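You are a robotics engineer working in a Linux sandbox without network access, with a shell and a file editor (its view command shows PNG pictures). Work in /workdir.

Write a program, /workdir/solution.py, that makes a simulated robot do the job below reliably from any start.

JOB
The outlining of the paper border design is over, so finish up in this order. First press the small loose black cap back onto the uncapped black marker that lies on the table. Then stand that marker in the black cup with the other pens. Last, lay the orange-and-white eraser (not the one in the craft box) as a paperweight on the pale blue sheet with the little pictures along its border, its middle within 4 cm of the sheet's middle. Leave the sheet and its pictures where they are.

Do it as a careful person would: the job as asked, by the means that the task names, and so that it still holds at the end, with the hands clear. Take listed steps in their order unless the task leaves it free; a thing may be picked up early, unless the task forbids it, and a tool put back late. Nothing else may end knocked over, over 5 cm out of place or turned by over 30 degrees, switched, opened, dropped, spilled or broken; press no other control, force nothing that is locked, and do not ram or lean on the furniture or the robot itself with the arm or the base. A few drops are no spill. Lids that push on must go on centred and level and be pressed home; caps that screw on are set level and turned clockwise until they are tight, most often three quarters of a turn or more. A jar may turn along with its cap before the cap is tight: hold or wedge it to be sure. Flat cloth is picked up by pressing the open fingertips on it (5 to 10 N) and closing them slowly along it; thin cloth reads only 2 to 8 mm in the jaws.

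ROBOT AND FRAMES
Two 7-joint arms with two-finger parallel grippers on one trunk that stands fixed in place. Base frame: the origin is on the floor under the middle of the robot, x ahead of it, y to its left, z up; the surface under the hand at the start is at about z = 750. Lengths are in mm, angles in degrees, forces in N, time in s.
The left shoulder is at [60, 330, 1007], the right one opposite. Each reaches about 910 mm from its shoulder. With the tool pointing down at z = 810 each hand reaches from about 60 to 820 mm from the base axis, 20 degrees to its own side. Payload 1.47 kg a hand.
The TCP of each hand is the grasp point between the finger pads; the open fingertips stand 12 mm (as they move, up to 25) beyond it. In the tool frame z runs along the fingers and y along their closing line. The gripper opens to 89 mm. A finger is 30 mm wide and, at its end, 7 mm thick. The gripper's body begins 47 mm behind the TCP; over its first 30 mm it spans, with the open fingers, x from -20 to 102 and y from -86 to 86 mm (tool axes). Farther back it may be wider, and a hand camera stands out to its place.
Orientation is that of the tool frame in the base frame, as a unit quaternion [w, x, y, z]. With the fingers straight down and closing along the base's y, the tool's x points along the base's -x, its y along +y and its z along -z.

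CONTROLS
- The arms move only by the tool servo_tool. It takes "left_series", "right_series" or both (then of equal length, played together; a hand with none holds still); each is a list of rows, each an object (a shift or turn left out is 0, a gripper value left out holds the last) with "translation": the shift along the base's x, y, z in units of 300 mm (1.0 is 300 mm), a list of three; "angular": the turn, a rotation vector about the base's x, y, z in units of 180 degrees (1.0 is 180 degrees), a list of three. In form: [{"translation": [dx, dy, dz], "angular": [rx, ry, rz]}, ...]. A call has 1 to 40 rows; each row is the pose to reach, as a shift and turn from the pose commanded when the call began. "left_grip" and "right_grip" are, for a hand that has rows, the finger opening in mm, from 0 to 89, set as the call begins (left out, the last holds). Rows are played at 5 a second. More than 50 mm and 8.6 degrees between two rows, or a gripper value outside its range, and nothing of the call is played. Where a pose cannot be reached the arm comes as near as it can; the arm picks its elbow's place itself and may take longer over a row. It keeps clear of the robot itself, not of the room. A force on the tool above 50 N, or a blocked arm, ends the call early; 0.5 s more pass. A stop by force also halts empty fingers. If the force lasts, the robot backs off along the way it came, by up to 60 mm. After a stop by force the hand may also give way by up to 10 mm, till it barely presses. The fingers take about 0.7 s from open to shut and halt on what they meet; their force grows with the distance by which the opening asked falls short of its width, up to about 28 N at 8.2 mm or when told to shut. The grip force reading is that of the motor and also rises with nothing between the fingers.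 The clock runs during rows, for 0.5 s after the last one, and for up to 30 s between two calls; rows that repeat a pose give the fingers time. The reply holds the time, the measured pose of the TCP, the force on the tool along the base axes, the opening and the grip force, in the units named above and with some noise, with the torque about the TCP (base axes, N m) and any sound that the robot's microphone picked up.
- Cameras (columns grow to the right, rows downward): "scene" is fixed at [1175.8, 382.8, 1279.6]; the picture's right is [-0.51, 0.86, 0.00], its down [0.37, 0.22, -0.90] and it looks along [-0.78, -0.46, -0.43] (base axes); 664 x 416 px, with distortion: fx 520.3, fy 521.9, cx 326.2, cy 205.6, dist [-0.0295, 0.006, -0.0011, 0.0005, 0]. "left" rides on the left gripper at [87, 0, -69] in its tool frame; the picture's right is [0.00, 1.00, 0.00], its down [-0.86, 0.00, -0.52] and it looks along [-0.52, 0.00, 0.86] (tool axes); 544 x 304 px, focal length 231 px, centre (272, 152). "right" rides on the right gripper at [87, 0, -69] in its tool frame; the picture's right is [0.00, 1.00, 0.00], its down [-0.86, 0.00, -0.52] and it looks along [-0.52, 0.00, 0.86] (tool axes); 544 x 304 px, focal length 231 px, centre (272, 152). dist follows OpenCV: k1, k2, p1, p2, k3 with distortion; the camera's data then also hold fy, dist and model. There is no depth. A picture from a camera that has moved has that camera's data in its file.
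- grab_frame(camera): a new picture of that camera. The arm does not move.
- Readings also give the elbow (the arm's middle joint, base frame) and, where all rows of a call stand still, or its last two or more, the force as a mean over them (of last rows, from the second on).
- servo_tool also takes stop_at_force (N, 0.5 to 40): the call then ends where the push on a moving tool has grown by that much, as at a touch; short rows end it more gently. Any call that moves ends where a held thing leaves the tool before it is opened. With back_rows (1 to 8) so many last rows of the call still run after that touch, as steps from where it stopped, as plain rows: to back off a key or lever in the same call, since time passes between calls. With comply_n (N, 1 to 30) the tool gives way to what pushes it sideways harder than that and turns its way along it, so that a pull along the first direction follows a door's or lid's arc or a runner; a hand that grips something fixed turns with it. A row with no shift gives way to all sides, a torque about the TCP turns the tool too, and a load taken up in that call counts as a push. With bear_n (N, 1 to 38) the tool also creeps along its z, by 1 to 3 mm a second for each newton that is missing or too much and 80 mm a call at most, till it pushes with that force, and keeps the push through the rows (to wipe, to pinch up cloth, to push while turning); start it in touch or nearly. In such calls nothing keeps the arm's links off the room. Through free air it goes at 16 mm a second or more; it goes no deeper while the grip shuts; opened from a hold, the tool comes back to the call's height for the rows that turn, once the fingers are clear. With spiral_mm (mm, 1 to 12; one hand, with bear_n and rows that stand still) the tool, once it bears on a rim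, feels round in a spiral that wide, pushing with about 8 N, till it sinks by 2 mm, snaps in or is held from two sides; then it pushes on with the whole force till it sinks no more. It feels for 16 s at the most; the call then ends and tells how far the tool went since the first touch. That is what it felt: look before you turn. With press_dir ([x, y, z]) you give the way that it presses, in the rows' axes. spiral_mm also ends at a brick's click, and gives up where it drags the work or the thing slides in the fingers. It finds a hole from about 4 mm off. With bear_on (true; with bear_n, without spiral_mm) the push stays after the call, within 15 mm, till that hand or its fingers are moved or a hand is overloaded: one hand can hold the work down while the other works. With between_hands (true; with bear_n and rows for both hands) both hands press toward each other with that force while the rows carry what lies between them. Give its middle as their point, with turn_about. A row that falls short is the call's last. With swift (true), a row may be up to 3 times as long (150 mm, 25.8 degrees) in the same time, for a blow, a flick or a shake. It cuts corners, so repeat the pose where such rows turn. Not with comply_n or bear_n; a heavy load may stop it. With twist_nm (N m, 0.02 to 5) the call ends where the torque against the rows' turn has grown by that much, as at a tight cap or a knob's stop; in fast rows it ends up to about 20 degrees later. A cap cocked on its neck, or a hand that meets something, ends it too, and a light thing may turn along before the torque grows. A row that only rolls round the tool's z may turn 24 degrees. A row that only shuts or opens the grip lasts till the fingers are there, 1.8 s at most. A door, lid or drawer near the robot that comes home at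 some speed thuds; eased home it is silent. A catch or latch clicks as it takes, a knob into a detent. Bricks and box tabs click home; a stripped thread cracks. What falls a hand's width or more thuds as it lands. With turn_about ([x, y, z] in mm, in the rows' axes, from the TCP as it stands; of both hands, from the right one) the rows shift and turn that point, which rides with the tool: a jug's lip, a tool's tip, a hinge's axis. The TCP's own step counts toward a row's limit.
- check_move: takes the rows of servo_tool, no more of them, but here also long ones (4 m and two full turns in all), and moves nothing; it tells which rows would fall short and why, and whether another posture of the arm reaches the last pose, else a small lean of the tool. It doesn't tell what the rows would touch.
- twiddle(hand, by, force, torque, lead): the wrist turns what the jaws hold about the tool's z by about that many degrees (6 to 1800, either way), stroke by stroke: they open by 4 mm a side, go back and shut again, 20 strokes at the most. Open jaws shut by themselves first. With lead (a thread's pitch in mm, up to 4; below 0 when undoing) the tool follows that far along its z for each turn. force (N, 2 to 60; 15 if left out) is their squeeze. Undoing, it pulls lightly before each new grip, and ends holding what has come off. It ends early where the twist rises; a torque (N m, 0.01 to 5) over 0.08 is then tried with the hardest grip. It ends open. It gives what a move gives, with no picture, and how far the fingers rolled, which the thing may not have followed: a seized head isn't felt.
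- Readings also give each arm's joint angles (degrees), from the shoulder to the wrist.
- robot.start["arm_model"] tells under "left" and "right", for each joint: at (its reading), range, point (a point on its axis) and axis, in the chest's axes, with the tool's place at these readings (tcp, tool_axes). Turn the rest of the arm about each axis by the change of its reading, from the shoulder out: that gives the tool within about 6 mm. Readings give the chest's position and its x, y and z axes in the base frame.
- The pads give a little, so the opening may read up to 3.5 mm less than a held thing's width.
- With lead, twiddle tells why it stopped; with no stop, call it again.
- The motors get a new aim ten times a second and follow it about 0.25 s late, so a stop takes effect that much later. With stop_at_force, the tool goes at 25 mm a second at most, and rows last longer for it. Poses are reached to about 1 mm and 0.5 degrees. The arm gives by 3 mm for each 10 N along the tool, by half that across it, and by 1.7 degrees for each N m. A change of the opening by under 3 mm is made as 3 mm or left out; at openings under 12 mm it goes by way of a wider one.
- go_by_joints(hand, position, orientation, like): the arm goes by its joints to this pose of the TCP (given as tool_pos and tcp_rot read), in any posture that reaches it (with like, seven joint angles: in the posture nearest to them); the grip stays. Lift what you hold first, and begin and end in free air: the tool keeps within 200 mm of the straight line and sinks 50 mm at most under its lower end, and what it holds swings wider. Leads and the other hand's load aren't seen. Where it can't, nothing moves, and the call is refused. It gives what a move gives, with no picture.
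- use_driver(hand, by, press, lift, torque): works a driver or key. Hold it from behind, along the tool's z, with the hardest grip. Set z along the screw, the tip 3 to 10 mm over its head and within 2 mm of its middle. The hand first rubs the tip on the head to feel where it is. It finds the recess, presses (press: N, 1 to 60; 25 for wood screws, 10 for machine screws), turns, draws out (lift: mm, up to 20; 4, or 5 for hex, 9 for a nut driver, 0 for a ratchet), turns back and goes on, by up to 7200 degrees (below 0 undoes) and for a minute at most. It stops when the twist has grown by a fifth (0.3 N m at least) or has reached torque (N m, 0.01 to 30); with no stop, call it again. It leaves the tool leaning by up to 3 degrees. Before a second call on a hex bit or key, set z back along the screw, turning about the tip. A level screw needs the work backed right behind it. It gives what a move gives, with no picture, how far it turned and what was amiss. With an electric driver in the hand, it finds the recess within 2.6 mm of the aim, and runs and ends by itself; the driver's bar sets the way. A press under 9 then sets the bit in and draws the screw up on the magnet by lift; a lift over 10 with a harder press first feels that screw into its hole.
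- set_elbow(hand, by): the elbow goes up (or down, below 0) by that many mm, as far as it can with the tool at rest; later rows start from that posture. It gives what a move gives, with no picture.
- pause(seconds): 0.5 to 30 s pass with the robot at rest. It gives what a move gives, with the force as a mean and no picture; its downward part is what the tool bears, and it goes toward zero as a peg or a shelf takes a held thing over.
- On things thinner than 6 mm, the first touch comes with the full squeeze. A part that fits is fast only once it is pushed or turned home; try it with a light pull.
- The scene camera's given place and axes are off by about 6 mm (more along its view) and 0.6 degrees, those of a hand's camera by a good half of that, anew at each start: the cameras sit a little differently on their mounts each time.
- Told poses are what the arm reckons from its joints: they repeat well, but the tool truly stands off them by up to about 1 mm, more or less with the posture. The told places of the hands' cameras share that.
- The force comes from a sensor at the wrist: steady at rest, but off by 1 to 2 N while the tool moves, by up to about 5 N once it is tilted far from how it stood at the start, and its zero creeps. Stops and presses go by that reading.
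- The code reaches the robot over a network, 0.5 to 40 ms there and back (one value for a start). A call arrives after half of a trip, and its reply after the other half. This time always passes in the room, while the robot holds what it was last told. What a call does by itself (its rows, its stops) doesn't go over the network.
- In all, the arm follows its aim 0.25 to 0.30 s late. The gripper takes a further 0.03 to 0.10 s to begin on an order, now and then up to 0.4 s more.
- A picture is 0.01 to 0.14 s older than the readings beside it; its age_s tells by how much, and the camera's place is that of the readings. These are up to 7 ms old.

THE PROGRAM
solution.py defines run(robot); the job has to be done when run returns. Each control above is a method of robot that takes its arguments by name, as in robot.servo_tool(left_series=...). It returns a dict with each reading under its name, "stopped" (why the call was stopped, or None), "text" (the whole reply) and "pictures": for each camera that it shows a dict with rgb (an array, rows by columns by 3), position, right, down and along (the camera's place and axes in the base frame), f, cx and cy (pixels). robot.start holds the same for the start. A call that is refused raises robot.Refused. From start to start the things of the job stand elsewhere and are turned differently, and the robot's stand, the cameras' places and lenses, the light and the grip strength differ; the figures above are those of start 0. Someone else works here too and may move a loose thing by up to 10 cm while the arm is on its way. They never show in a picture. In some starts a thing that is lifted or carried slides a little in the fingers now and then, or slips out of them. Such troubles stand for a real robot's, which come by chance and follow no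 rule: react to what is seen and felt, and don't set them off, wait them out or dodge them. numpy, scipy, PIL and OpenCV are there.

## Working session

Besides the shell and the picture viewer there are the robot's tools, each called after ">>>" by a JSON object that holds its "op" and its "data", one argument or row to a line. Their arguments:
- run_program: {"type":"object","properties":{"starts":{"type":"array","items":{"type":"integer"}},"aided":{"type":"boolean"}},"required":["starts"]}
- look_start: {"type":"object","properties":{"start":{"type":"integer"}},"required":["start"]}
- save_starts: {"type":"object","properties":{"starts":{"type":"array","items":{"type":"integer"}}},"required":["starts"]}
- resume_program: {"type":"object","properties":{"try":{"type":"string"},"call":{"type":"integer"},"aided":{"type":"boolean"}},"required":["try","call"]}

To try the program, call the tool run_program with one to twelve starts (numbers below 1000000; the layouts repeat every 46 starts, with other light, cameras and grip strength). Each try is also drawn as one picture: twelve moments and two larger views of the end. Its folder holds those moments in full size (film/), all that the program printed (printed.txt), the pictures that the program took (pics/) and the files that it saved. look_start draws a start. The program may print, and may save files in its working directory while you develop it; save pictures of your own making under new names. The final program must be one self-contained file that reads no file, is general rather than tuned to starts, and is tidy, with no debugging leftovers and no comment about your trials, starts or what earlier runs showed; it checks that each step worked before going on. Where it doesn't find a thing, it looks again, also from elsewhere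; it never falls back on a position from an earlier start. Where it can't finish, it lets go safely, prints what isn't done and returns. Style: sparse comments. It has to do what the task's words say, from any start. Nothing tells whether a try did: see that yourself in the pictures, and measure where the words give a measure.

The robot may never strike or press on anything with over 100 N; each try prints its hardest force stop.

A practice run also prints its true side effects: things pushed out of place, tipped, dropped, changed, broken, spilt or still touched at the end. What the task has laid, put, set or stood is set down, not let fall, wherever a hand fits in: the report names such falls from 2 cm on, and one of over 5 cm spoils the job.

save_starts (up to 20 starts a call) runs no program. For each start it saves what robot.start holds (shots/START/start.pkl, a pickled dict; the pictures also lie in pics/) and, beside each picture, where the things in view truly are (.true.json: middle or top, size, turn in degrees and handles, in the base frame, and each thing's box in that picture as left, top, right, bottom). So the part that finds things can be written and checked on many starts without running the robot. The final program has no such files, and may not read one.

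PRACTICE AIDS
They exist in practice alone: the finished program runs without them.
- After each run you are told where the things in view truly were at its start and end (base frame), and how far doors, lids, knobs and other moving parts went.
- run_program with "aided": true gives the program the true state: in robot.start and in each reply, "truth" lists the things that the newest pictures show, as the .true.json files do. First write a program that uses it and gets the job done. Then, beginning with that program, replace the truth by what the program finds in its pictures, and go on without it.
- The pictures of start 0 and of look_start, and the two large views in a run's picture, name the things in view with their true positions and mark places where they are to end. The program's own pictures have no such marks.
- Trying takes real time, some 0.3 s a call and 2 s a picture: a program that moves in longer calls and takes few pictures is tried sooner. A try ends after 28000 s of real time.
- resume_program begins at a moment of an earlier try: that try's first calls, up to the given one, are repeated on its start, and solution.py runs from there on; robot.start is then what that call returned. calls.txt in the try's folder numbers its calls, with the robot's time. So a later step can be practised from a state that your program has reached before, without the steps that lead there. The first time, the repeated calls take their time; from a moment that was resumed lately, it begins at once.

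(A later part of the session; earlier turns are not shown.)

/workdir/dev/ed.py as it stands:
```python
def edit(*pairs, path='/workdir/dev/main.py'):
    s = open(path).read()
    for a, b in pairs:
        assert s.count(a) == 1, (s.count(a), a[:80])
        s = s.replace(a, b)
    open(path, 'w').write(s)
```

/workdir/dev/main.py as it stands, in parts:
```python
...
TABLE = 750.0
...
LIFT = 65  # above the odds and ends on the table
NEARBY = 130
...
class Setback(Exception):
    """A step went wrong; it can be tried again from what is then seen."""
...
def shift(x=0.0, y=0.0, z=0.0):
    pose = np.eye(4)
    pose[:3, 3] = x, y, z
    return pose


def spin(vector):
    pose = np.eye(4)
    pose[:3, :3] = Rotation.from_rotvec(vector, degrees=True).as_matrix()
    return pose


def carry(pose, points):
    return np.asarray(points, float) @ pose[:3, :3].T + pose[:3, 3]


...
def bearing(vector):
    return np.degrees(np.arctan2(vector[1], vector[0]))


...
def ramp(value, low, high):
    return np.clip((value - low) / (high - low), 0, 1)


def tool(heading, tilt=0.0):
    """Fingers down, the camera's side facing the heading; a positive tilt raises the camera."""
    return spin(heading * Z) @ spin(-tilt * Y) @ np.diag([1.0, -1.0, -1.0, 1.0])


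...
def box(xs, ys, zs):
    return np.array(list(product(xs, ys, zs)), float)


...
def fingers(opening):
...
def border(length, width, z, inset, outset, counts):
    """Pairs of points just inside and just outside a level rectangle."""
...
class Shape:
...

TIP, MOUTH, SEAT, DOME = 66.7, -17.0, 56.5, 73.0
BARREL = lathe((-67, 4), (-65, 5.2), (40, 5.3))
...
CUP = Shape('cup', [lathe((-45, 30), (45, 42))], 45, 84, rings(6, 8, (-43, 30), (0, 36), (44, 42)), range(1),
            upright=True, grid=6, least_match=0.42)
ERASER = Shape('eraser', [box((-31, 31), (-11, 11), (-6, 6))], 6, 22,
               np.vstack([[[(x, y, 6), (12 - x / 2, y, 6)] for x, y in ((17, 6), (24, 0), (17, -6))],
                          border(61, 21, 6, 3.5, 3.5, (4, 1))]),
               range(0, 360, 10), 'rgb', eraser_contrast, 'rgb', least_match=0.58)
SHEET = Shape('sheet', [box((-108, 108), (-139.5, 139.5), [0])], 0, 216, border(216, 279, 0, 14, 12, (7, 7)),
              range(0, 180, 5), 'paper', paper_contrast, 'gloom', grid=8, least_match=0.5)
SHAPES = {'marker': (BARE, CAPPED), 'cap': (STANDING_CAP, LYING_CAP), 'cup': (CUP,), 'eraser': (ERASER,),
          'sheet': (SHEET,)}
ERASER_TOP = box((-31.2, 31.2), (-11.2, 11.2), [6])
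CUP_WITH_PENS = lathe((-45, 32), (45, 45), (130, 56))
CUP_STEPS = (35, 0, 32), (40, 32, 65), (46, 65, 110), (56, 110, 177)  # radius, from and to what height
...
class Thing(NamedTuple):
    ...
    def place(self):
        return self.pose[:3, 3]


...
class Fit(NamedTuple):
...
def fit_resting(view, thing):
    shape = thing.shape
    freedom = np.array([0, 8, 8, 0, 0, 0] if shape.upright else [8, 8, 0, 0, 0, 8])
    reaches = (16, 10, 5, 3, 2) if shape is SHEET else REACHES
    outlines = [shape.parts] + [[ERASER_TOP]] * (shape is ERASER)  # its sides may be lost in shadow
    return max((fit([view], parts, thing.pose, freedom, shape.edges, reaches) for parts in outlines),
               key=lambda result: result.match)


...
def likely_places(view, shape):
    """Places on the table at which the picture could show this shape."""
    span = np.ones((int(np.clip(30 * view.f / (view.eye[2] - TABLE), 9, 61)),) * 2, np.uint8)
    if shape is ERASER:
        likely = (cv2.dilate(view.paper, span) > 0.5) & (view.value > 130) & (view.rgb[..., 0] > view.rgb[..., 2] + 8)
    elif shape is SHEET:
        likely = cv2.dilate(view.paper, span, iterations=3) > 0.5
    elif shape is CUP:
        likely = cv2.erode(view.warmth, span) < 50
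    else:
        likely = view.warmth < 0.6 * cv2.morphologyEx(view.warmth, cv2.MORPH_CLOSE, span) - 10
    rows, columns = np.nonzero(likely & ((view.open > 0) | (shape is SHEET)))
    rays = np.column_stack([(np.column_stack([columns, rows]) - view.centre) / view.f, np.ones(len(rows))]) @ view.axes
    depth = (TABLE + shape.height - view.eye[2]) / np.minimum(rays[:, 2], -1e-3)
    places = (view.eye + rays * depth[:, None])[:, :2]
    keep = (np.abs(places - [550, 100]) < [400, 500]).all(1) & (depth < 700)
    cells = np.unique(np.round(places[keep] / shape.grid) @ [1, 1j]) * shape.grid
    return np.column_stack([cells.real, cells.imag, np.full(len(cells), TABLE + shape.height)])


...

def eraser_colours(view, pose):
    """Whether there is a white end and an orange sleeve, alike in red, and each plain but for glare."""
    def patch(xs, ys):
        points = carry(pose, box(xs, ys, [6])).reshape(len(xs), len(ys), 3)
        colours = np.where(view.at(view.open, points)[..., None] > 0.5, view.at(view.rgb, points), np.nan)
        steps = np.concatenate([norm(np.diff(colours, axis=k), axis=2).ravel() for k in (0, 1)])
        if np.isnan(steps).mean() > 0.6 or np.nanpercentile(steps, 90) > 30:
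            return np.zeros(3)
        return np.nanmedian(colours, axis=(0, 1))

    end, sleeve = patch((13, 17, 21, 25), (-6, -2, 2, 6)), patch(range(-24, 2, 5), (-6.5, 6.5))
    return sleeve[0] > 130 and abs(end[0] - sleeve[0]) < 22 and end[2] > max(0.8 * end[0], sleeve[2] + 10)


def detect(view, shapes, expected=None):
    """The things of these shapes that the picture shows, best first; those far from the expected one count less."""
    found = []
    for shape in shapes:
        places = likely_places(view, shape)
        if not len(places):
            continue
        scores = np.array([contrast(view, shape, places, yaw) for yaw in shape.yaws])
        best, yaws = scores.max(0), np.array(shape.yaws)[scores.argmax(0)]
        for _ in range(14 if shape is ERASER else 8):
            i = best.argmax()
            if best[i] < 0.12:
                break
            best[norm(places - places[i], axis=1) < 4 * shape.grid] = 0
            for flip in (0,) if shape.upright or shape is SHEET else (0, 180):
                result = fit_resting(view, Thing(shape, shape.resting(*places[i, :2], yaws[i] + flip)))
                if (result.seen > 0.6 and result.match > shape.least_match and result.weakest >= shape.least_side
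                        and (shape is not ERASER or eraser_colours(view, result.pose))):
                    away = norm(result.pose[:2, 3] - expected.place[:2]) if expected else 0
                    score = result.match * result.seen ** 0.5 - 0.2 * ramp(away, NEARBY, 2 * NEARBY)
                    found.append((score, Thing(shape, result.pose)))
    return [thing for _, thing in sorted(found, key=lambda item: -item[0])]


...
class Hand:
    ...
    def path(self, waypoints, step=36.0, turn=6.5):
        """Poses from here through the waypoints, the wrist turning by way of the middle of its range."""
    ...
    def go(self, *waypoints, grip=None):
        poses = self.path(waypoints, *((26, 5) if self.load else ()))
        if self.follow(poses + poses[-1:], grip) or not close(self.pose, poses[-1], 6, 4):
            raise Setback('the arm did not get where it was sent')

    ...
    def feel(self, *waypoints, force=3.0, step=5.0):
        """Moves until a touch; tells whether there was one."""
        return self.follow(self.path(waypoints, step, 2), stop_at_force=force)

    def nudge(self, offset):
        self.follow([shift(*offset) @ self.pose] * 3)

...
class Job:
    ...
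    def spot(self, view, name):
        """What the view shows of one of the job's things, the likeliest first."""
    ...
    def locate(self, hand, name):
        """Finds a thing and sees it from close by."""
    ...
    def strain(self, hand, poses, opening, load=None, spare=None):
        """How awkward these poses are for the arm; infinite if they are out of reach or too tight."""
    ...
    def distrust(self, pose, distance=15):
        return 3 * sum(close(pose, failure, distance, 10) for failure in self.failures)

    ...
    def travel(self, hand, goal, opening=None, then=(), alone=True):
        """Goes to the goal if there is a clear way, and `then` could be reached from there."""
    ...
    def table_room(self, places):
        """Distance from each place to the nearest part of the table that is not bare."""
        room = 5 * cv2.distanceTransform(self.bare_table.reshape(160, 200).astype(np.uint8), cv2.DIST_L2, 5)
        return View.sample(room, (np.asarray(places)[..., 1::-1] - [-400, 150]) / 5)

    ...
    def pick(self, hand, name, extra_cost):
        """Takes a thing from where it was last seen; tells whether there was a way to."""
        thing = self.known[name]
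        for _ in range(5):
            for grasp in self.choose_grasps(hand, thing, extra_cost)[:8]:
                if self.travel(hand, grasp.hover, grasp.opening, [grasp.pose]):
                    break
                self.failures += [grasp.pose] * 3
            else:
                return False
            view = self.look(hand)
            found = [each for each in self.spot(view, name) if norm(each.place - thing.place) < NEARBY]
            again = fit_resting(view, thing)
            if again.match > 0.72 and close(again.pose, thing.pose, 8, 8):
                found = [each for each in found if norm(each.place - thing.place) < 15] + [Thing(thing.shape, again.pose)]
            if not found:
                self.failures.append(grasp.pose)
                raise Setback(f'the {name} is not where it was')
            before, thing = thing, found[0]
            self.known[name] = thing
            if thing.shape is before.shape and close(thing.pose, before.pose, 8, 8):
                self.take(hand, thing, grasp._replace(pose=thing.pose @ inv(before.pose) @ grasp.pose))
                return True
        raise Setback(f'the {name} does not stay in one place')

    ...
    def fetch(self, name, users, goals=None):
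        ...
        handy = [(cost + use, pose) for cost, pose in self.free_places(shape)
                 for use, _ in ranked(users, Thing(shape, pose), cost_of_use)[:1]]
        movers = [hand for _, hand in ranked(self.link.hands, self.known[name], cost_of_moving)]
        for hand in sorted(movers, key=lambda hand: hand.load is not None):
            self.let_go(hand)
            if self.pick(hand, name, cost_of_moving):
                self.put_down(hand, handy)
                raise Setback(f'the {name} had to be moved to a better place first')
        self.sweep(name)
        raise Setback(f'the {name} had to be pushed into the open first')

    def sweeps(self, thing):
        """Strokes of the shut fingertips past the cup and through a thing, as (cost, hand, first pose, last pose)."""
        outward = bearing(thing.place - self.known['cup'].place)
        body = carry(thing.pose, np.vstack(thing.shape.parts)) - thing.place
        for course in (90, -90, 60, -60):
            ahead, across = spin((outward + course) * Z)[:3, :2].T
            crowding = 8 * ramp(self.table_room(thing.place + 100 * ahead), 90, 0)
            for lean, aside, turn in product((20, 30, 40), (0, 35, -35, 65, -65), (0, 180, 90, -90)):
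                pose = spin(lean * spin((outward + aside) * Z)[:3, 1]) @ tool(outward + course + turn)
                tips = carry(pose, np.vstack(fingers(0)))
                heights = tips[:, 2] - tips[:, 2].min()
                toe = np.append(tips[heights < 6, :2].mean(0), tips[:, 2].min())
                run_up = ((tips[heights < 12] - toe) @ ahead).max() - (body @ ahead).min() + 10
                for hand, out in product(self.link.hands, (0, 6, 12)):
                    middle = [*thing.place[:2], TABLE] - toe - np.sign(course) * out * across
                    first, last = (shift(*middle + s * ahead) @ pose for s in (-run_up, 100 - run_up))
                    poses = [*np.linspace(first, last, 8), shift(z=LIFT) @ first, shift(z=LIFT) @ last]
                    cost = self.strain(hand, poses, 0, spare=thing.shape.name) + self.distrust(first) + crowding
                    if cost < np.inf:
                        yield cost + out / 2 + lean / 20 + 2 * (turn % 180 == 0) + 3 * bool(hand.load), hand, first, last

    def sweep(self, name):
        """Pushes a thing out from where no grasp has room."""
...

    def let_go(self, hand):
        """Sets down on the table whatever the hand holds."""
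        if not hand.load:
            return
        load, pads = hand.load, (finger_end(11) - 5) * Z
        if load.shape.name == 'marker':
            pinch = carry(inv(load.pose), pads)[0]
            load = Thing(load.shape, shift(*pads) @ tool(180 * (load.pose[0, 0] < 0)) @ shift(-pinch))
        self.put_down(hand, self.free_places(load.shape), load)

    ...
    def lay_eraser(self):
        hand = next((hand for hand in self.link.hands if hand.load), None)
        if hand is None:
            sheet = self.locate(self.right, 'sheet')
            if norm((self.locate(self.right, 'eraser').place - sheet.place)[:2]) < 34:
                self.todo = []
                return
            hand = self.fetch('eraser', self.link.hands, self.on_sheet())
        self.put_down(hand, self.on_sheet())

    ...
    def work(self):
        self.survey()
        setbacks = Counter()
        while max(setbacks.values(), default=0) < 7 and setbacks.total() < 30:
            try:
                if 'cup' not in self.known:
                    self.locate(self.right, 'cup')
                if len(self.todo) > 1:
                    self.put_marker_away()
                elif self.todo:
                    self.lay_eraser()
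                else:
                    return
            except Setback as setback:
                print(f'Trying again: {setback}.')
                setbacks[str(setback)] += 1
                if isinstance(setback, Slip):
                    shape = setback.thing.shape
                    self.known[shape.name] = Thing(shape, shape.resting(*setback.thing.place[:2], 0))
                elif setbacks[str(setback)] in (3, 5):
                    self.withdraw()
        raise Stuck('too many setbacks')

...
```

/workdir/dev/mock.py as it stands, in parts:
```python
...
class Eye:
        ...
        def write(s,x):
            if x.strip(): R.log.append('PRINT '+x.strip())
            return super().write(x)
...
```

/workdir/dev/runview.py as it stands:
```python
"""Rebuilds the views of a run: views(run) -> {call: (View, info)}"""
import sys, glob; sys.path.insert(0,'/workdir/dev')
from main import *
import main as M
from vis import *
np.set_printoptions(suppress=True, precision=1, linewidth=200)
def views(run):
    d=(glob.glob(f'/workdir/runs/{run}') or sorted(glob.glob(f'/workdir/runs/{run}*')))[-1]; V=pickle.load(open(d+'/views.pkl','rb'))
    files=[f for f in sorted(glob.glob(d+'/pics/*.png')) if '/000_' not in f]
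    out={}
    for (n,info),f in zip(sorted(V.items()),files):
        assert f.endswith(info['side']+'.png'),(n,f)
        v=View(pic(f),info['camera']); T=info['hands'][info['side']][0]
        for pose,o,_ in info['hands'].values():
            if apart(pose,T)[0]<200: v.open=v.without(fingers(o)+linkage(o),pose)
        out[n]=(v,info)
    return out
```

View /workdir/pics/g.png

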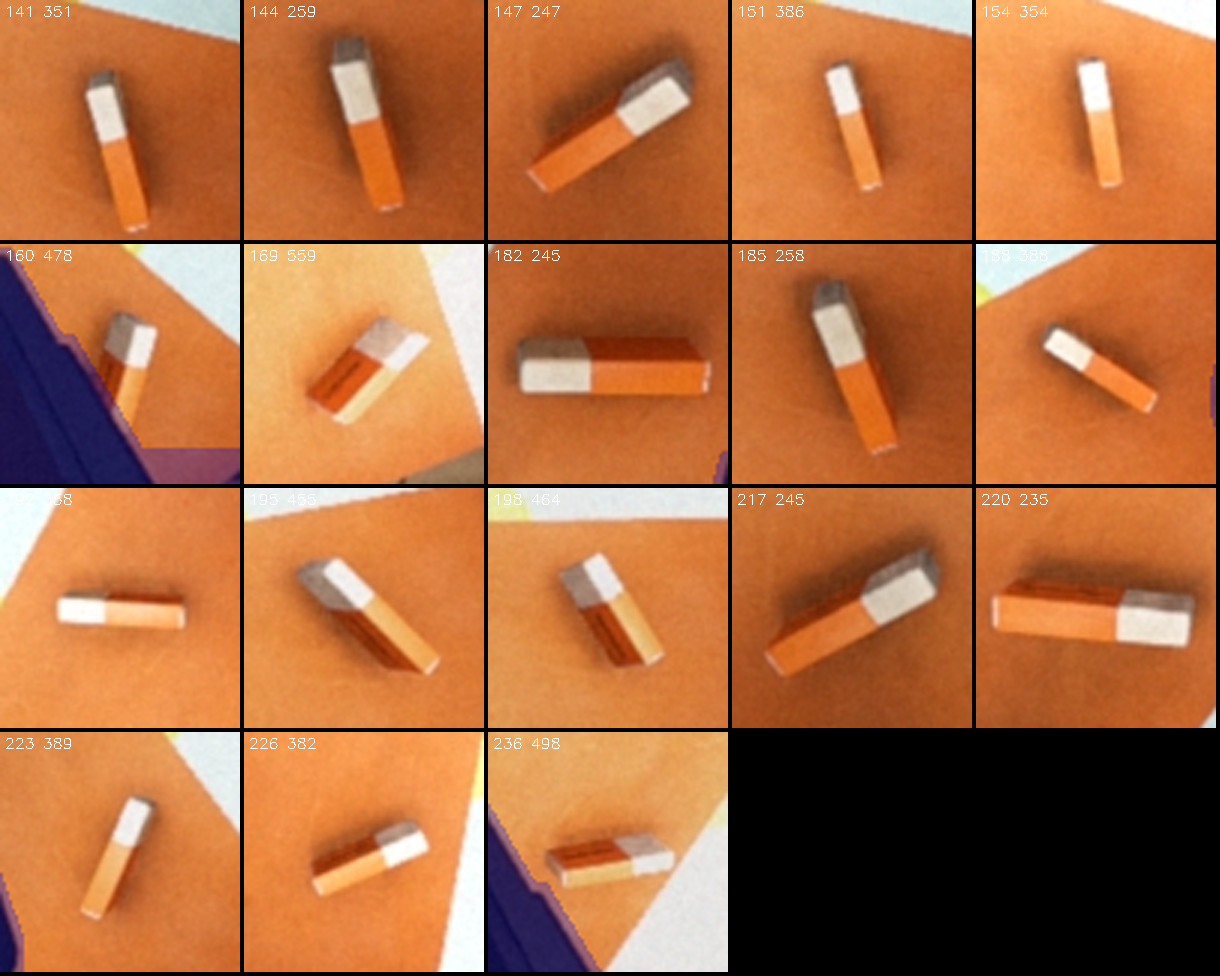

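```bash
cd /workdir && grep -n "ERASER" dev/main.py | cut -c1-140; cat > /tmp/e.py <<'E'
import sys; sys.path.insert(0,'dev')
from ed import edit
s=open('dev/main.py').read()
a=s.index("ERASER = Shape('eraser'"); b=s.index("SHEET = Shape(")
s=s[:a]+"ERASER, ERASER_ON_EDGE = eraser_shape(22, 12), eraser_shape(12, 22)\n"+s[b:]
a=s.index("    def sweeps(self, thing):"); b=s.index("    def let_go(self, hand):")
s=s[:a]+'''    def strokes(self, thing, courses, length):
        """Strokes of the shut fingertips along the table into a thing, as (cost, hand, first pose, last pose)."""
        body = carry(thing.pose, np.vstack(thing.shape.parts)) - thing.place
        for course in courses:
            ahead, across = spin(course * Z)[:3, :2].T
            outward = across * np.sign(across @ (thing.place - self.known['cup'].place))
            crowding = 8 * ramp(self.table_room(thing.place + length * ahead), 90, 0)
            for lean, toward, turn in product((20, 30, 40), range(0, 360, 30), (0, 180, 90, -90)):
                pose = spin(lean * spin((course + toward) * Z)[:3, 1]) @ tool(course + turn)
                tips = carry(pose, np.vstack(fingers(0)))
                heights = tips[:, 2] - tips[:, 2].min()
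                toe = np.append(tips[heights < 6, :2].mean(0), tips[:, 2].min())
                run_up = ((tips[heights < 12] - toe) @ ahead).max() - (body @ ahead).min() + 10
                for hand, out in product(self.link.hands, (0, 6, 12)):
                    start = [*thing.place[:2], TABLE] - toe + out * outward - run_up * ahead
                    first, last = (shift(*start + gone * ahead) @ pose for gone in (0, length))
                    poses = [*np.linspace(first, last, 8), shift(z=LIFT) @ first, shift(z=LIFT) @ last]
                    cost = self.strain(hand, poses, 0, spare=thing.shape.name)
                    if cost < np.inf:
                        cost += crowding + out / 2 + lean / 20 + 2 * (turn % 180 == 0) + 3 * bool(hand.load)
                        yield cost + self.distrust(first), hand, first, last

    def shove(self, thing, courses, length, height):
        """Pushes a thing with the fingertips at this height over the table."""
        for _, hand, first, last in sorted(self.strokes(thing, courses, length), key=lambda option: option[0])[:8]:
            self.failures.append(first)
            self.let_go(hand)
            if self.travel(hand, shift(z=LIFT) @ first, 0, [first, last]):
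                if not hand.feel(shift(z=8) @ first, force=4):
                    hand.feel(shift(z=-7) @ first, step=1.5)
                    hand.nudge(height * Z)
                    hand.feel(shift(z=hand.pose[2, 3] - last[2, 3]) @ last, force=5)
                hand.go(shift(z=LIFT) @ hand.pose)
                return
        raise Setback(f'there is no way to get at the {thing.shape.name}')

'''+s[b:]
open('dev/main.py','w').write(s)
edit(("TIP, MOUTH, SEAT, DOME = 66.7",'''def eraser_shape(width, thickness):
    half, top = width / 2, thickness / 2
    pairs = [[(x, y, top), (12 - x / 2, y, top)] for x, y in ((17, half - 5), (24, 0), (17, 5 - half))]
    probes = np.vstack([pairs, border(61, width - 1, top, 3.5, 3.5, (4, 1))])
    return Shape('eraser', [box((-31, 31), (-half, half), (-top, top))], top, width, probes, range(0, 360, 10),
                 'rgb', eraser_contrast, 'rgb', least_match=0.58)


TIP, MOUTH, SEAT, DOME = 66.7'''),
("""'cup': (CUP,), 'eraser': (ERASER,),
          'sheet': (SHEET,)}
ERASER_TOP = box((-31.2, 31.2), (-11.2, 11.2), [6])
""","""'cup': (CUP,),
          'eraser': (ERASER, ERASER_ON_EDGE), 'sheet': (SHEET,)}
"""),
("""    outlines = [shape.parts] + [[ERASER_TOP]] * (shape is ERASER)  # its sides may be lost in shadow
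""","""    outlines = [shape.parts]
    if shape.name == 'eraser':  # its sides may be lost in shadow
        outlines.append([box((-31.2, 31.2), np.array([-1, 1]) * (shape.width / 2 + 0.2), [shape.height])])
"""),
("""    if shape is ERASER:
        likely =""","""    if shape.name == 'eraser':
        likely ="""),
("def eraser_colours(view, pose):","def eraser_colours(view, thing):"),
("points = carry(pose, box(xs, ys, [6])).reshape","points = carry(thing.pose, box(xs, ys, [thing.shape.height])).reshape"),
("""    end, sleeve = patch((13, 17, 21, 25), (-6, -2, 2, 6)), patch(range(-24, 2, 5), (-6.5, 6.5))
""","""    side = thing.shape.width / 2 - 4.5
    end, sleeve = patch((13, 17, 21, 25), np.linspace(-side, side, 4)), patch(range(-24, 2, 5), (-side, side))
"""),
("for _ in range(14 if shape is ERASER else 8):","for _ in range(14 if shape is ERASER else 8):"),
("""                if (result.seen > 0.6 and result.match > shape.least_match and result.weakest >= shape.least_side
                        and (shape is not ERASER or eraser_colours(view, result.pose))):
                    away = norm(result.pose[:2, 3] - expected.place[:2]) if expected else 0
                    score = result.match * result.seen ** 0.5 - 0.2 * ramp(away, NEARBY, 2 * NEARBY)
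                    found.append((score, Thing(shape, result.pose)))
""","""                thing = Thing(shape, result.pose)
                if (result.seen > 0.6 and result.match > shape.least_match and result.weakest >= shape.least_side
                        and (shape.name != 'eraser' or eraser_colours(view, thing))):
                    away = norm(thing.place[:2] - expected.place[:2]) if expected else 0
                    doubt = ramp(away, NEARBY, 2 * NEARBY) + (shape is ERASER_ON_EDGE)
                    found.append((result.match * result.seen ** 0.5 - 0.2 * doubt, thing))
"""),
("""            found = [each for each in self.spot(view, name) if norm(each.place - thing.place) < NEARBY]
""","""            found = [each for each in self.spot(view, name)
                     if norm(each.place - thing.place) < NEARBY and each.shape is not ERASER_ON_EDGE]
"""),
("""        self.sweep(name)
""","""        outward = bearing(self.known[name].place - self.known['cup'].place)
        self.shove(self.known[name], [outward + turn for turn in (90, -90, 60, -60)], 100, 2.5)
"""),
("""            sheet = self.locate(self.right, 'sheet')
            if norm((self.locate(self.right, 'eraser').place - sheet.place)[:2]) < 34:
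""","""            sheet, eraser = self.locate(self.right, 'sheet'), self.locate(self.right, 'eraser')
            if eraser.shape is ERASER_ON_EDGE:
                self.shove(eraser, [bearing(eraser.pose[:3, 0]) + turn for turn in (90, -90)], 55, 15)
                raise Setback('the eraser stood on its edge and had to be tipped flat')
            if norm((eraser.place - sheet.place)[:2]) < 34:
"""),
("""                    shape = setback.thing.shape
""","""                    shape = setback.thing.shape
"""))
E
python3 /tmp/e.py; cat > /tmp/t16.py <<'E'
import sys,time; sys.path.insert(0,'dev')
from runview import *
V=views('030_start24')
for k in V:
    if k>=126: t=time.process_time(); print(k,[(f.shape.width,f.place[:2].round().tolist(),round(bearing(f.pose[:3,0]))) for f in detect(V[k][0],SHAPES['eraser'])][:3],round(time.process_time()-t,1))
E
python3 /tmp/t16.py
```

```text
227:ERASER = Shape('eraser', [box((-31, 31), (-11, 11), (-6, 6))], 6, 22,
233:SHAPES = {'marker': (BARE, CAPPED), 'cap': (STANDING_CAP, LYING_CAP), 'cup': (CUP,), 'eraser': (ERASER,),
235:ERASER_TOP = box((-31.2, 31.2), (-11.2, 11.2), [6])
372:    outlines = [shape.parts] + [[ERASER_TOP]] * (shape is ERASER)  # its sides may be lost in shadow
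395:    if shape is ERASER:
444:        for _ in range(14 if shape is ERASER else 8):
452:                        and (shape is not ERASER or eraser_colours(view, result.pose))):
691:    elif shape is ERASER:
700:        height = shape.height - (2.5 if shape is ERASER else 0.8)
993:                hand.nudge((advance + (1.2 if thing.shape is ERASER else 0.5)) * Z)
1411:        return [(norm(offset) ** 2 / 200, ERASER.resting(*(middle + offset)[:2], yaw))
126 [(22, [325.0, -175.0], -23), (22, [324.0, -175.0], -23), (12, [329.0, -168.0], -21)] 0.8
129 [(22, [325.0, -175.0], -23), (12, [323.0, -179.0], -23)] 0.8
134 [(22, [324.0, -174.0], -23)] 0.9
141 [(12, [626.0, -138.0], 33)] 3.1
144 [(12, [627.0, -139.0], 33)] 1.2
147 [(12, [626.0, -139.0], 33), (12, [626.0, -139.0], 33)] 1.2
151 [(12, [626.0, -139.0], 33)] 3.5
154 [(12, [626.0, -139.0], 33)] 1.2
157 [] 3.8
160 [] 3.4
163 [] 0.3
169 [(12, [624.0, -139.0], 35)] 1.4
172 [] 4.1
176 [] 4.8
179 [] 2.4
182 [(12, [627.0, -139.0], 32)] 1.8
185 [(12, [626.0, -139.0], 33)] 1.3
188 [(12, [627.0, -138.0], 33)] 3.2
192 [(12, [627.0, -140.0], 33)] 3.1
195 [(12, [625.0, -137.0], 33), (12, [625.0, -137.0], 34)] 3.6
198 [(12, [624.0, -138.0], 34)] 3.1
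201 [] 0.7
204 [] 0.6
207 [] 4.6
210 [] 4.9
213 [] 2.5
217 [(12, [626.0, -139.0], 33)] 1.4
220 [(12, [626.0, -139.0], 33)] 1.7
223 [(12, [626.0, -139.0], 33)] 2.6
226 [(12, [626.0, -140.0], 33)] 1.9
229 [] 3.4
233 [] 2.9
236 [(12, [625.0, -142.0], 33)] 1.4
239 [] 2.4
242 [] 3.5
245 [] 2.4
248 [] 1.7
```

```bash
cd /workdir && ls && ls dev && wc -l dev/main.py && sed -n 1,420p dev/main.py
```

```text
dev
pics
runs
shots
solution.py
start0
base.py
build.sh
capview.py
core.py
core2.py
e1.py
e2.py
e3.py
ed.py
f1.py
f2.py
f3.py
f4.py
f5.py
f6.py
f7.py
grid.py
kin.py
lib.py
main.py
main_before_posts.py
mock.out
mock.py
mock0.out
mont.py
probe.py
res.py
runview.py
starts.py
summ.py
t1.py
t10.py
t11.py
t12.pkl
t12.py
t13.py
t17.py
t2.py
t3.py
t4.py
t5.py
t6.py
t7.pkl
t7.py
t8.py
t9.py
tr.sh
trace.py
vis.py
zoom.py
1480 dev/main.py
"""Caps the marker, stands it in the pen cup and lays the eraser on the border sheet.

Poses are 4 x 4 matrices in the base frame; mm, degrees, newtons.
"""
from collections import Counter
from contextlib import suppress
from dataclasses import dataclass
from itertools import chain, islice, product
from typing import Callable, NamedTuple

import cv2
import numpy as np
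from numpy.linalg import inv, norm
from scipy.spatial.transform import Rotation

X, Y, Z = np.eye(3)
TABLE = 750.0
SHOULDERS = {'left': np.array([60.0, 330.0, 1007.0]), 'right': np.array([60.0, -330.0, 1007.0])}
UPPER_ARM, FOREARM, WRIST_REACH = 298, 351, 638
ARM_BALLS = (0, 0, 46), (0, 66, 38), (65, 55, 38), (140, 0, 52), (220, 0, 48)
LIFT = 65  # above the odds and ends on the table
NEARBY = 130
REACHES = 7, 5, 3, 2, 2  # pixels within which edges are sought, round by round
STIFFNESS = 1.1  # N per mm when the two hands push against each other


class Setback(Exception):
    """A step went wrong; it can be tried again from what is then seen."""


class Slip(Setback):
    def __init__(self, thing):
        super().__init__(f'the {thing.shape.name} slipped out of the fingers')
        self.thing = thing


class Stuck(Exception):
    """The job cannot be carried on."""


# ---------------------------------------------------------------- geometry

def shift(x=0.0, y=0.0, z=0.0):
    pose = np.eye(4)
    pose[:3, 3] = x, y, z
    return pose


def spin(vector):
    pose = np.eye(4)
    pose[:3, :3] = Rotation.from_rotvec(vector, degrees=True).as_matrix()
    return pose


def carry(pose, points):
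    return np.asarray(points, float) @ pose[:3, :3].T + pose[:3, 3]


def turn_of(pose):
    return Rotation.from_matrix(pose[:3, :3]).as_rotvec(degrees=True)


def bearing(vector):
    return np.degrees(np.arctan2(vector[1], vector[0]))


def wrap(angle):
    return (angle + 180) % 360 - 180


def apart(a, b):
    return norm(a[:3, 3] - b[:3, 3]), norm(turn_of(a @ inv(b)))


def close(a, b, distance, angle):
    return bool(np.all(np.less(apart(a, b), (distance, angle))))


def ramp(value, low, high):
    return np.clip((value - low) / (high - low), 0, 1)


def tool(heading, tilt=0.0):
    """Fingers down, the camera's side facing the heading; a positive tilt raises the camera."""
    return spin(heading * Z) @ spin(-tilt * Y) @ np.diag([1.0, -1.0, -1.0, 1.0])


def lean_and_heading(pose):
    axis = np.cross(-Z, pose[:3, 2])
    lean = axis / (norm(axis) + 1e-12) * np.degrees(np.arctan2(norm(axis), -pose[2, 2]))
    return lean, bearing((spin(-lean) @ pose)[:3, 0])


def squared(grip):
    """The pose of a round thing between flat jaws: centred, its own y along theirs."""
    return shift(grip[0, 3], 0, grip[2, 3]) @ spin(bearing([grip[0, 0], -grip[2, 0]]) * Y)


def box(xs, ys, zs):
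    return np.array(list(product(xs, ys, zs)), float)


def lathe(*profile):
    """Points of a round body along x, from (x, radius) pairs."""
    angles = np.radians(np.arange(0, 360, 15))
    return np.array([(x, r * np.cos(a), r * np.sin(a)) for x, r in profile for a in angles])


# ---------------------------------------------------------------- the gripper

def finger_end(opening):
    return np.sqrt(55 ** 2 - (opening / 2 - 9) ** 2) - 30


def plate(half, ys, end, radius=3.3):
    corner = [(half - radius + radius * np.cos(a), end - radius + radius * np.sin(a))
              for a in np.radians([0, 30, 60, 90])]
    return np.array([(side * x, y, z) for x, z in corner + [(half, end - 37)] for side in (1, -1) for y in ys])


def fingers(opening):
    end, parts = finger_end(opening), []
    for side in (1, -1):
        y = side * (opening / 2 + np.array([0.4, 2.4, 7.3, 12.5]))
        parts += [plate(14.7, y[:2], end - 0.7), plate(15.4, y[1:3], end + 0.6),
                  box((-10, 10), y[2:], (end - 36, end - 13))]
    return parts


def linkage(opening):
    end, half = finger_end(opening), opening / 2
    return [np.vstack([box((-15, 15), (side * (half + 2), side * (half + 22)), [end - 33]),
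                       box((-18, 18), (side * 8, side * max(56, half + 42)), [-50])]) for side in (1, -1)]


def gripper_balls(opening):
    """Balls (x, y, z, radius) that enclose the hand; the first four are its fingertips."""
    half, end = opening / 2, finger_end(opening)
    paired = [(8, half + 4, end - 7, 8), (-8, half + 4, end - 7, 8), (0, half + 6, end - 28, 15),
              (0, half + 22, -30, 20), (0, 28, -70, 28), (0, 20, -108, 36)]
    single = [(0, 0, -145, 48), (0, 0, -195, 46), (0, 0, -247, 50), (-40, 0, -99, 26),
              (87, 0, -74, 22), (58, 0, -105, 20)]
    return np.array([(x, side * y, z, r) for x, y, z, r in paired for side in (1, -1)] + single)


def gap_between(balls, others):
    return (norm(balls[:, None, :3] - others[:, :3], axis=2) - balls[:, 3:] - others[:, 3]).min()


def pad_middle(tilt, height, opening):
    """The middle of the pads at this height above their lowest corner, in the tool frame."""
    sin, cos = np.sin(np.radians(tilt)), np.cos(np.radians(tilt))
    x = -np.sign(sin) * max(0.0, 15 - height / (2 * abs(sin) + 1e-9))
    return np.array([x, 0, finger_end(opening) + (15 * abs(sin) - height + x * sin) / cos])


# ---------------------------------------------------------------- the things

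def border(length, width, z, inset, outset, counts):
    """Pairs of points just inside and just outside a level rectangle."""
    pairs = []
    for side in (1, -1):
        pairs += [[(x, side * (width / 2 + d), z) for d in (-inset, outset)]
                  for x in np.linspace(-0.42, 0.42, counts[0]) * length]
        pairs += [[(side * (length / 2 + d), y, z) for d in (-inset, outset)]
                  for y in (np.arange(counts[1]) - (counts[1] - 1) / 2) * width / (counts[1] + 1)]
    return np.array(pairs)


def rings(inset, outset, *profile):
    return np.array([[((r + d) * np.cos(a), (r + d) * np.sin(a), z) for d in (-inset, outset)]
                     for z, r in profile for a in np.radians(np.arange(0, 360, 30))])


def black_contrast(inside, outside):
    return (ramp(1 - inside / np.maximum(outside, 1), 0.2, 0.5) * ramp(outside, 60, 95)).mean(-1)


def eraser_contrast(inside, outside):
    """The first three pairs span the white end and the sleeve, which differ in blue but not in red."""
    red, _, blue = np.moveaxis(inside[:, :3] - outside[:, :3], -1, 0)
    rim = ramp(norm(inside[:, 3:] - outside[:, 3:], axis=-1), 5, 40).mean(-1)
    return rim * ramp(blue.min(-1), 0, 25) * ramp(np.abs(red.mean(-1)), 45, 20)


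def paper_contrast(inside, outside):
    return ramp(inside - outside, 0, 1).mean(-1) * inside.mean(-1)


@dataclass(eq=False)
class Shape:
    name: str
    parts: list  # convex bodies in the shape's own frame
    height: float  # of its middle when it rests on the table
    width: float
    probes: np.ndarray
    yaws: range
    image: str = 'warmth'  # in which it is searched for
    contrast: Callable = black_contrast
    edges: str = 'warmth'  # the image in which its outline is fitted
    upright: bool = False
    grid: float = 3
    least_match: float = 0.6
    least_side: float = 0.0

    def resting(self, x, y, yaw):
        return shift(x, y, TABLE + self.height) @ spin(yaw * Z) @ spin(-90 * Y * self.upright)

    def balls(self):
        ends = np.vstack(self.parts)[:, 0]
        radius = min(self.width / 2, 12)
        return np.array([(x, 0, 0, radius) for x in np.linspace(ends.min() + radius, ends.max() - radius, 6)])


def eraser_shape(width, thickness):
    half, top = width / 2, thickness / 2
    pairs = [[(x, y, top), (12 - x / 2, y, top)] for x, y in ((17, half - 5), (24, 0), (17, 5 - half))]
    probes = np.vstack([pairs, border(61, width - 1, top, 3.5, 3.5, (4, 1))])
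    return Shape('eraser', [box((-31, 31), (-half, half), (-top, top))], top, width, probes, range(0, 360, 10),
                 'rgb', eraser_contrast, 'rgb', least_match=0.58)


TIP, MOUTH, SEAT, DOME = 66.7, -17.0, 56.5, 73.0
BARREL = lathe((-67, 4), (-65, 5.2), (40, 5.3))
CAP_BODY = lathe((MOUTH, 5.6), (0, 5.6), (13, 5.1), (16.5, 2.5))
BARE = Shape('marker', [BARREL, lathe((40, 4), (48, 4), (57, 2.8), (62, 1)), lathe((62, 1), (TIP, 0.3))],
             5.5, 11, border(128, 11, 0, 4, 5, (9, 1)), range(0, 180, 4))
CAPPED = Shape('marker', [BARREL, CAP_BODY + SEAT * X], 5.8, 11, border(138, 11, 0, 4, 5, (9, 1)), range(0, 180, 4))
STANDING_CAP = Shape('cap', [CAP_BODY], 17, 12.5, rings(4, 4, (-14, 5.6), (12, 5.6)), range(1),
                     upright=True, grid=2, least_side=0.35)
LYING_CAP = Shape('cap', [CAP_BODY], 6.2, 12.5, border(33, 11, 0, 4, 5, (3, 1)), range(0, 180, 15),
                  grid=2, least_side=0.35)
CUP = Shape('cup', [lathe((-45, 30), (45, 42))], 45, 84, rings(6, 8, (-43, 30), (0, 36), (44, 42)), range(1),
            upright=True, grid=6, least_match=0.42)
ERASER, ERASER_ON_EDGE = eraser_shape(22, 12), eraser_shape(12, 22)
SHEET = Shape('sheet', [box((-108, 108), (-139.5, 139.5), [0])], 0, 216, border(216, 279, 0, 14, 12, (7, 7)),
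              range(0, 180, 5), 'paper', paper_contrast, 'gloom', grid=8, least_match=0.5)
SHAPES = {'marker': (BARE, CAPPED), 'cap': (STANDING_CAP, LYING_CAP), 'cup': (CUP,),
          'eraser': (ERASER, ERASER_ON_EDGE), 'sheet': (SHEET,)}
CUP_WITH_PENS = lathe((-45, 32), (45, 45), (130, 56))
CUP_STEPS = (35, 0, 32), (40, 32, 65), (46, 65, 110), (56, 110, 177)  # radius, from and to what height
CUP_FLOOR = TABLE + 4
PEN_TOPS = TABLE + 177


class Thing(NamedTuple):
    shape: Shape
    pose: np.ndarray

    @property
    def place(self):
        return self.pose[:3, 3]


# ---------------------------------------------------------------- seeing

class View:
    """One picture, with the place of its camera and a mask of what is open to it."""

    def __init__(self, picture, camera):
        self.rgb = picture['rgb'].astype(np.float32)
        red, green, blue = cv2.split(self.rgb)
        self.warmth = red - 0.5 * blue
        self.gloom = 255 - 0.5 * (green + blue)
        self.value = self.rgb.max(2)
        self.paper = ramp(blue / (red + 1), 0.76, 0.9) * ramp(self.value, 120, 160)
        self.wood = ((red > 125) & (red > blue + 45) & (red > green + 5)).astype(np.float32)
        self.open = np.ones_like(red)
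        self.axes, self.eye = camera[:3, :3].T, camera[:3, 3]
        self.f, self.centre = picture['f'], np.array([picture['cx'], picture['cy']]) - 0.5

    def project(self, points):
        local = (points - self.eye) @ self.axes.T
        return self.f * local[..., :2] / np.maximum(local[..., 2:], 5) + self.centre

    @staticmethod
    def sample(image, pixels):
        flat = pixels.reshape(-1, 2).astype(np.float32)
        found = cv2.remap(image, np.resize(flat, (len(flat) // 1000 + 1, 1000, 2)), None, cv2.INTER_LINEAR)
        return found.reshape(-1, *image.shape[2:])[:len(flat)].reshape(pixels.shape[:-1] + image.shape[2:])

    def at(self, image, points):
        return self.sample(image, self.project(points))

    def without(self, parts, pose, grow=2):
        """The mask of what is open, less these bodies."""
        mask = np.zeros(self.open.shape, np.uint8)
        for part in parts:
            cv2.fillConvexPoly(mask, cv2.convexHull(self.project(carry(pose, part)).round().astype(np.int32)), 1)
        return self.open * (cv2.dilate(mask, np.ones((2 * grow + 1,) * 2, np.uint8)) == 0)

    def outline(self, parts, pose):
        """Points of a body that lie on its outline, and the outline's normals in the picture."""
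        hulls = []
        for part in parts:
            pixels = self.project(carry(pose, part))
            order = cv2.convexHull(pixels.astype(np.float32), returnPoints=False)[:, 0]
            sides = np.roll(pixels[order], -1, 0) - pixels[order]
            lengths = norm(sides, axis=1) + 1e-9
            outward = sides[:, ::-1] * [1, -1] / lengths[:, None]
            hulls.append((part[order], lengths, outward, (pixels[order] * outward).sum(1)))
        points, normals = [], []
        for hull in hulls:
            corners, lengths, outward, _ = hull
            ends = np.cumsum(lengths)
            at = np.arange(0.75, ends[-1], max(1.5, ends[-1] / 300))
            side = np.searchsorted(ends, at)
            rest = ((ends[side] - at) / lengths[side])[:, None]
            found = rest * corners[side] + (1 - rest) * np.roll(corners, -1, 0)[side]
            beside = self.project(carry(pose, found)) + outward[side]
            keep = np.ones(len(found), bool)
            for other in hulls:
                if other is not hull:
                    keep &= (beside @ other[2].T - other[3]).max(1) > 0
            points.append(found[keep])
            normals.append(outward[side][keep])
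        return np.vstack(points), np.vstack(normals)

    def edges(self, pixels, normals, reach, image):
        """Distance along each normal to the best edge, and how clear that edge is."""
        steps = np.arange(-reach - 1.5, reach + 1.6, 0.5)
        line = self.sample(getattr(self, image), pixels[:, None] + normals[:, None] * steps[:, None])
        rise = line[:, 4:] - line[:, :-4]
        if image == 'rgb':
            rise = 1.5 * norm(rise, axis=2)
        best = 1 + np.argmax(rise[:, 1:-1] * (1 - 0.3 * np.abs(steps[3:-3]) / reach), axis=1)
        before, peak, after = (rise[np.arange(len(rise)), best + k] for k in (-1, 0, 1))
        between = np.clip((before - after) / np.minimum(2 * (before - 2 * peak + after), -1e-3), -1, 1)
        return steps[best + 2] + 0.5 * between, ramp(peak, 15, 30)


class Fit(NamedTuple):
    pose: np.ndarray
    seen: float = 0.0  # share of the outline that is in view
    match: float = 0.0  # share of that which lies on an edge
    weakest: float = 0.0  # the same for the worst of its four sides


def fit(views, parts, start, freedom, image='warmth', reaches=REACHES, pivot=0.0):
    """Moves a body, as freely as `freedom` says for its own six axes, until its outline lies on edges."""
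    def pose_at(x):
        x = x * freedom
        return start @ shift(*(x[:3] + pivot * X)) @ spin(x[3:]) @ shift(-pivot)

    x = np.zeros(6)
    for reach in reaches:
        pose, nudged = pose_at(x), [pose_at(x + step) for step in 0.01 * np.eye(6)]
        found, total = [], 0
        for view in views:
            points, normals = view.outline(parts, pose)
            pixels = view.project(carry(pose, points))
            shown = view.sample(view.open, pixels + normals) > 0.9
            slopes = [100 * ((view.project(carry(other, points)) - pixels) * normals).sum(1) for other in nudged]
            found.append(np.column_stack([*slopes, *view.edges(pixels, normals, reach, image), normals])[shown])
            total += len(points)
        found = np.vstack(found)
        if len(found) < 8:
            return Fit(start)
        slope, gap, clear, facing = found[:, :6], found[:, 6], found[:, 7], found[:, 8:] @ [1, 1j]
        miss = 0 * gap
        for _ in range(4):
            weight = clear / (1 + (3 * miss / reach) ** 2) ** 2
            step = np.linalg.solve(slope.T @ (weight[:, None] * slope) + np.eye(6), slope.T @ (weight * gap) - x)
            miss = gap - slope @ step
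        x = x + step
    match = clear * np.exp(-(miss / 1.1) ** 2)
    side = np.round((np.angle(facing) - np.angle(np.sum(facing ** 2)) / 2) / (np.pi / 2)) % 4
    weakest = min(match[side == k].sum() / max(np.sum(side == k), 1) for k in range(4))
    return Fit(pose_at(x), len(found) / total, match.mean(), weakest)


def fit_resting(view, thing):
    shape = thing.shape
    freedom = np.array([0, 8, 8, 0, 0, 0] if shape.upright else [8, 8, 0, 0, 0, 8])
    reaches = (16, 10, 5, 3, 2) if shape is SHEET else REACHES
    outlines = [shape.parts]
    if shape.name == 'eraser':  # its sides may be lost in shadow
        outlines.append([box((-31.2, 31.2), np.array([-1, 1]) * (shape.width / 2 + 0.2), [shape.height])])
    return max((fit([view], parts, thing.pose, freedom, shape.edges, reaches) for parts in outlines),
               key=lambda result: result.match)


def fit_held(views, thing, pivot, least=0.6):
    """Fits a round thing that may have slid or turned between the jaws; None if it cannot be made out."""
    freedom = np.array([5, 0.6, 3, 0, 5, 0.7])
    best = fit(views, thing.shape.parts, thing.pose, freedom, pivot=pivot)
    if close(best.pose, thing.pose, 1.5, 3):
        best = best._replace(match=best.match + 0.2)
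    for enough, angles in ((least + 0.15, range(-24, 25, 12)), (least, range(-84, 85, 12))):
        for x, z, angle in product((-20, -12, -6, 0, 6, 12), (-5, 0, 5), angles) if best.match < enough else ():
            start = thing.pose @ shift(pivot, 0, z) @ spin(angle * Y) @ shift(x - pivot)
            other = fit(views, thing.shape.parts, start, freedom, reaches=(10, 6, 3, 2), pivot=pivot)
            if other.match > best.match + 0.1 and other.seen > 0.6 * best.seen:
                best = other
    return best.pose if best.match >= least else None


def likely_places(view, shape):
    """Places on the table at which the picture could show this shape."""
    span = np.ones((int(np.clip(30 * view.f / (view.eye[2] - TABLE), 9, 61)),) * 2, np.uint8)
    if shape.name == 'eraser':
        likely = (cv2.dilate(view.paper, span) > 0.5) & (view.value > 130) & (view.rgb[..., 0] > view.rgb[..., 2] + 8)
    elif shape is SHEET:
        likely = cv2.dilate(view.paper, span, iterations=3) > 0.5
    elif shape is CUP:
        likely = cv2.erode(view.warmth, span) < 50
    else:
        likely = view.warmth < 0.6 * cv2.morphologyEx(view.warmth, cv2.MORPH_CLOSE, span) - 10
    rows, columns = np.nonzero(likely & ((view.open > 0) | (shape is SHEET)))
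    rays = np.column_stack([(np.column_stack([columns, rows]) - view.centre) / view.f, np.ones(len(rows))]) @ view.axes
    depth = (TABLE + shape.height - view.eye[2]) / np.minimum(rays[:, 2], -1e-3)
    places = (view.eye + rays * depth[:, None])[:, :2]
    keep = (np.abs(places - [550, 100]) < [400, 500]).all(1) & (depth < 700)
    cells = np.unique(np.round(places[keep] / shape.grid) @ [1, 1j]) * shape.grid
    return np.column_stack([cells.real, cells.imag, np.full(len(cells), TABLE + shape.height)])


def contrast(view, shape, places, yaw):
    pixels = view.project(places[:, None, None] + carry(spin(yaw * Z), shape.probes))
    values = view.sample(getattr(view, shape.image), pixels)
```

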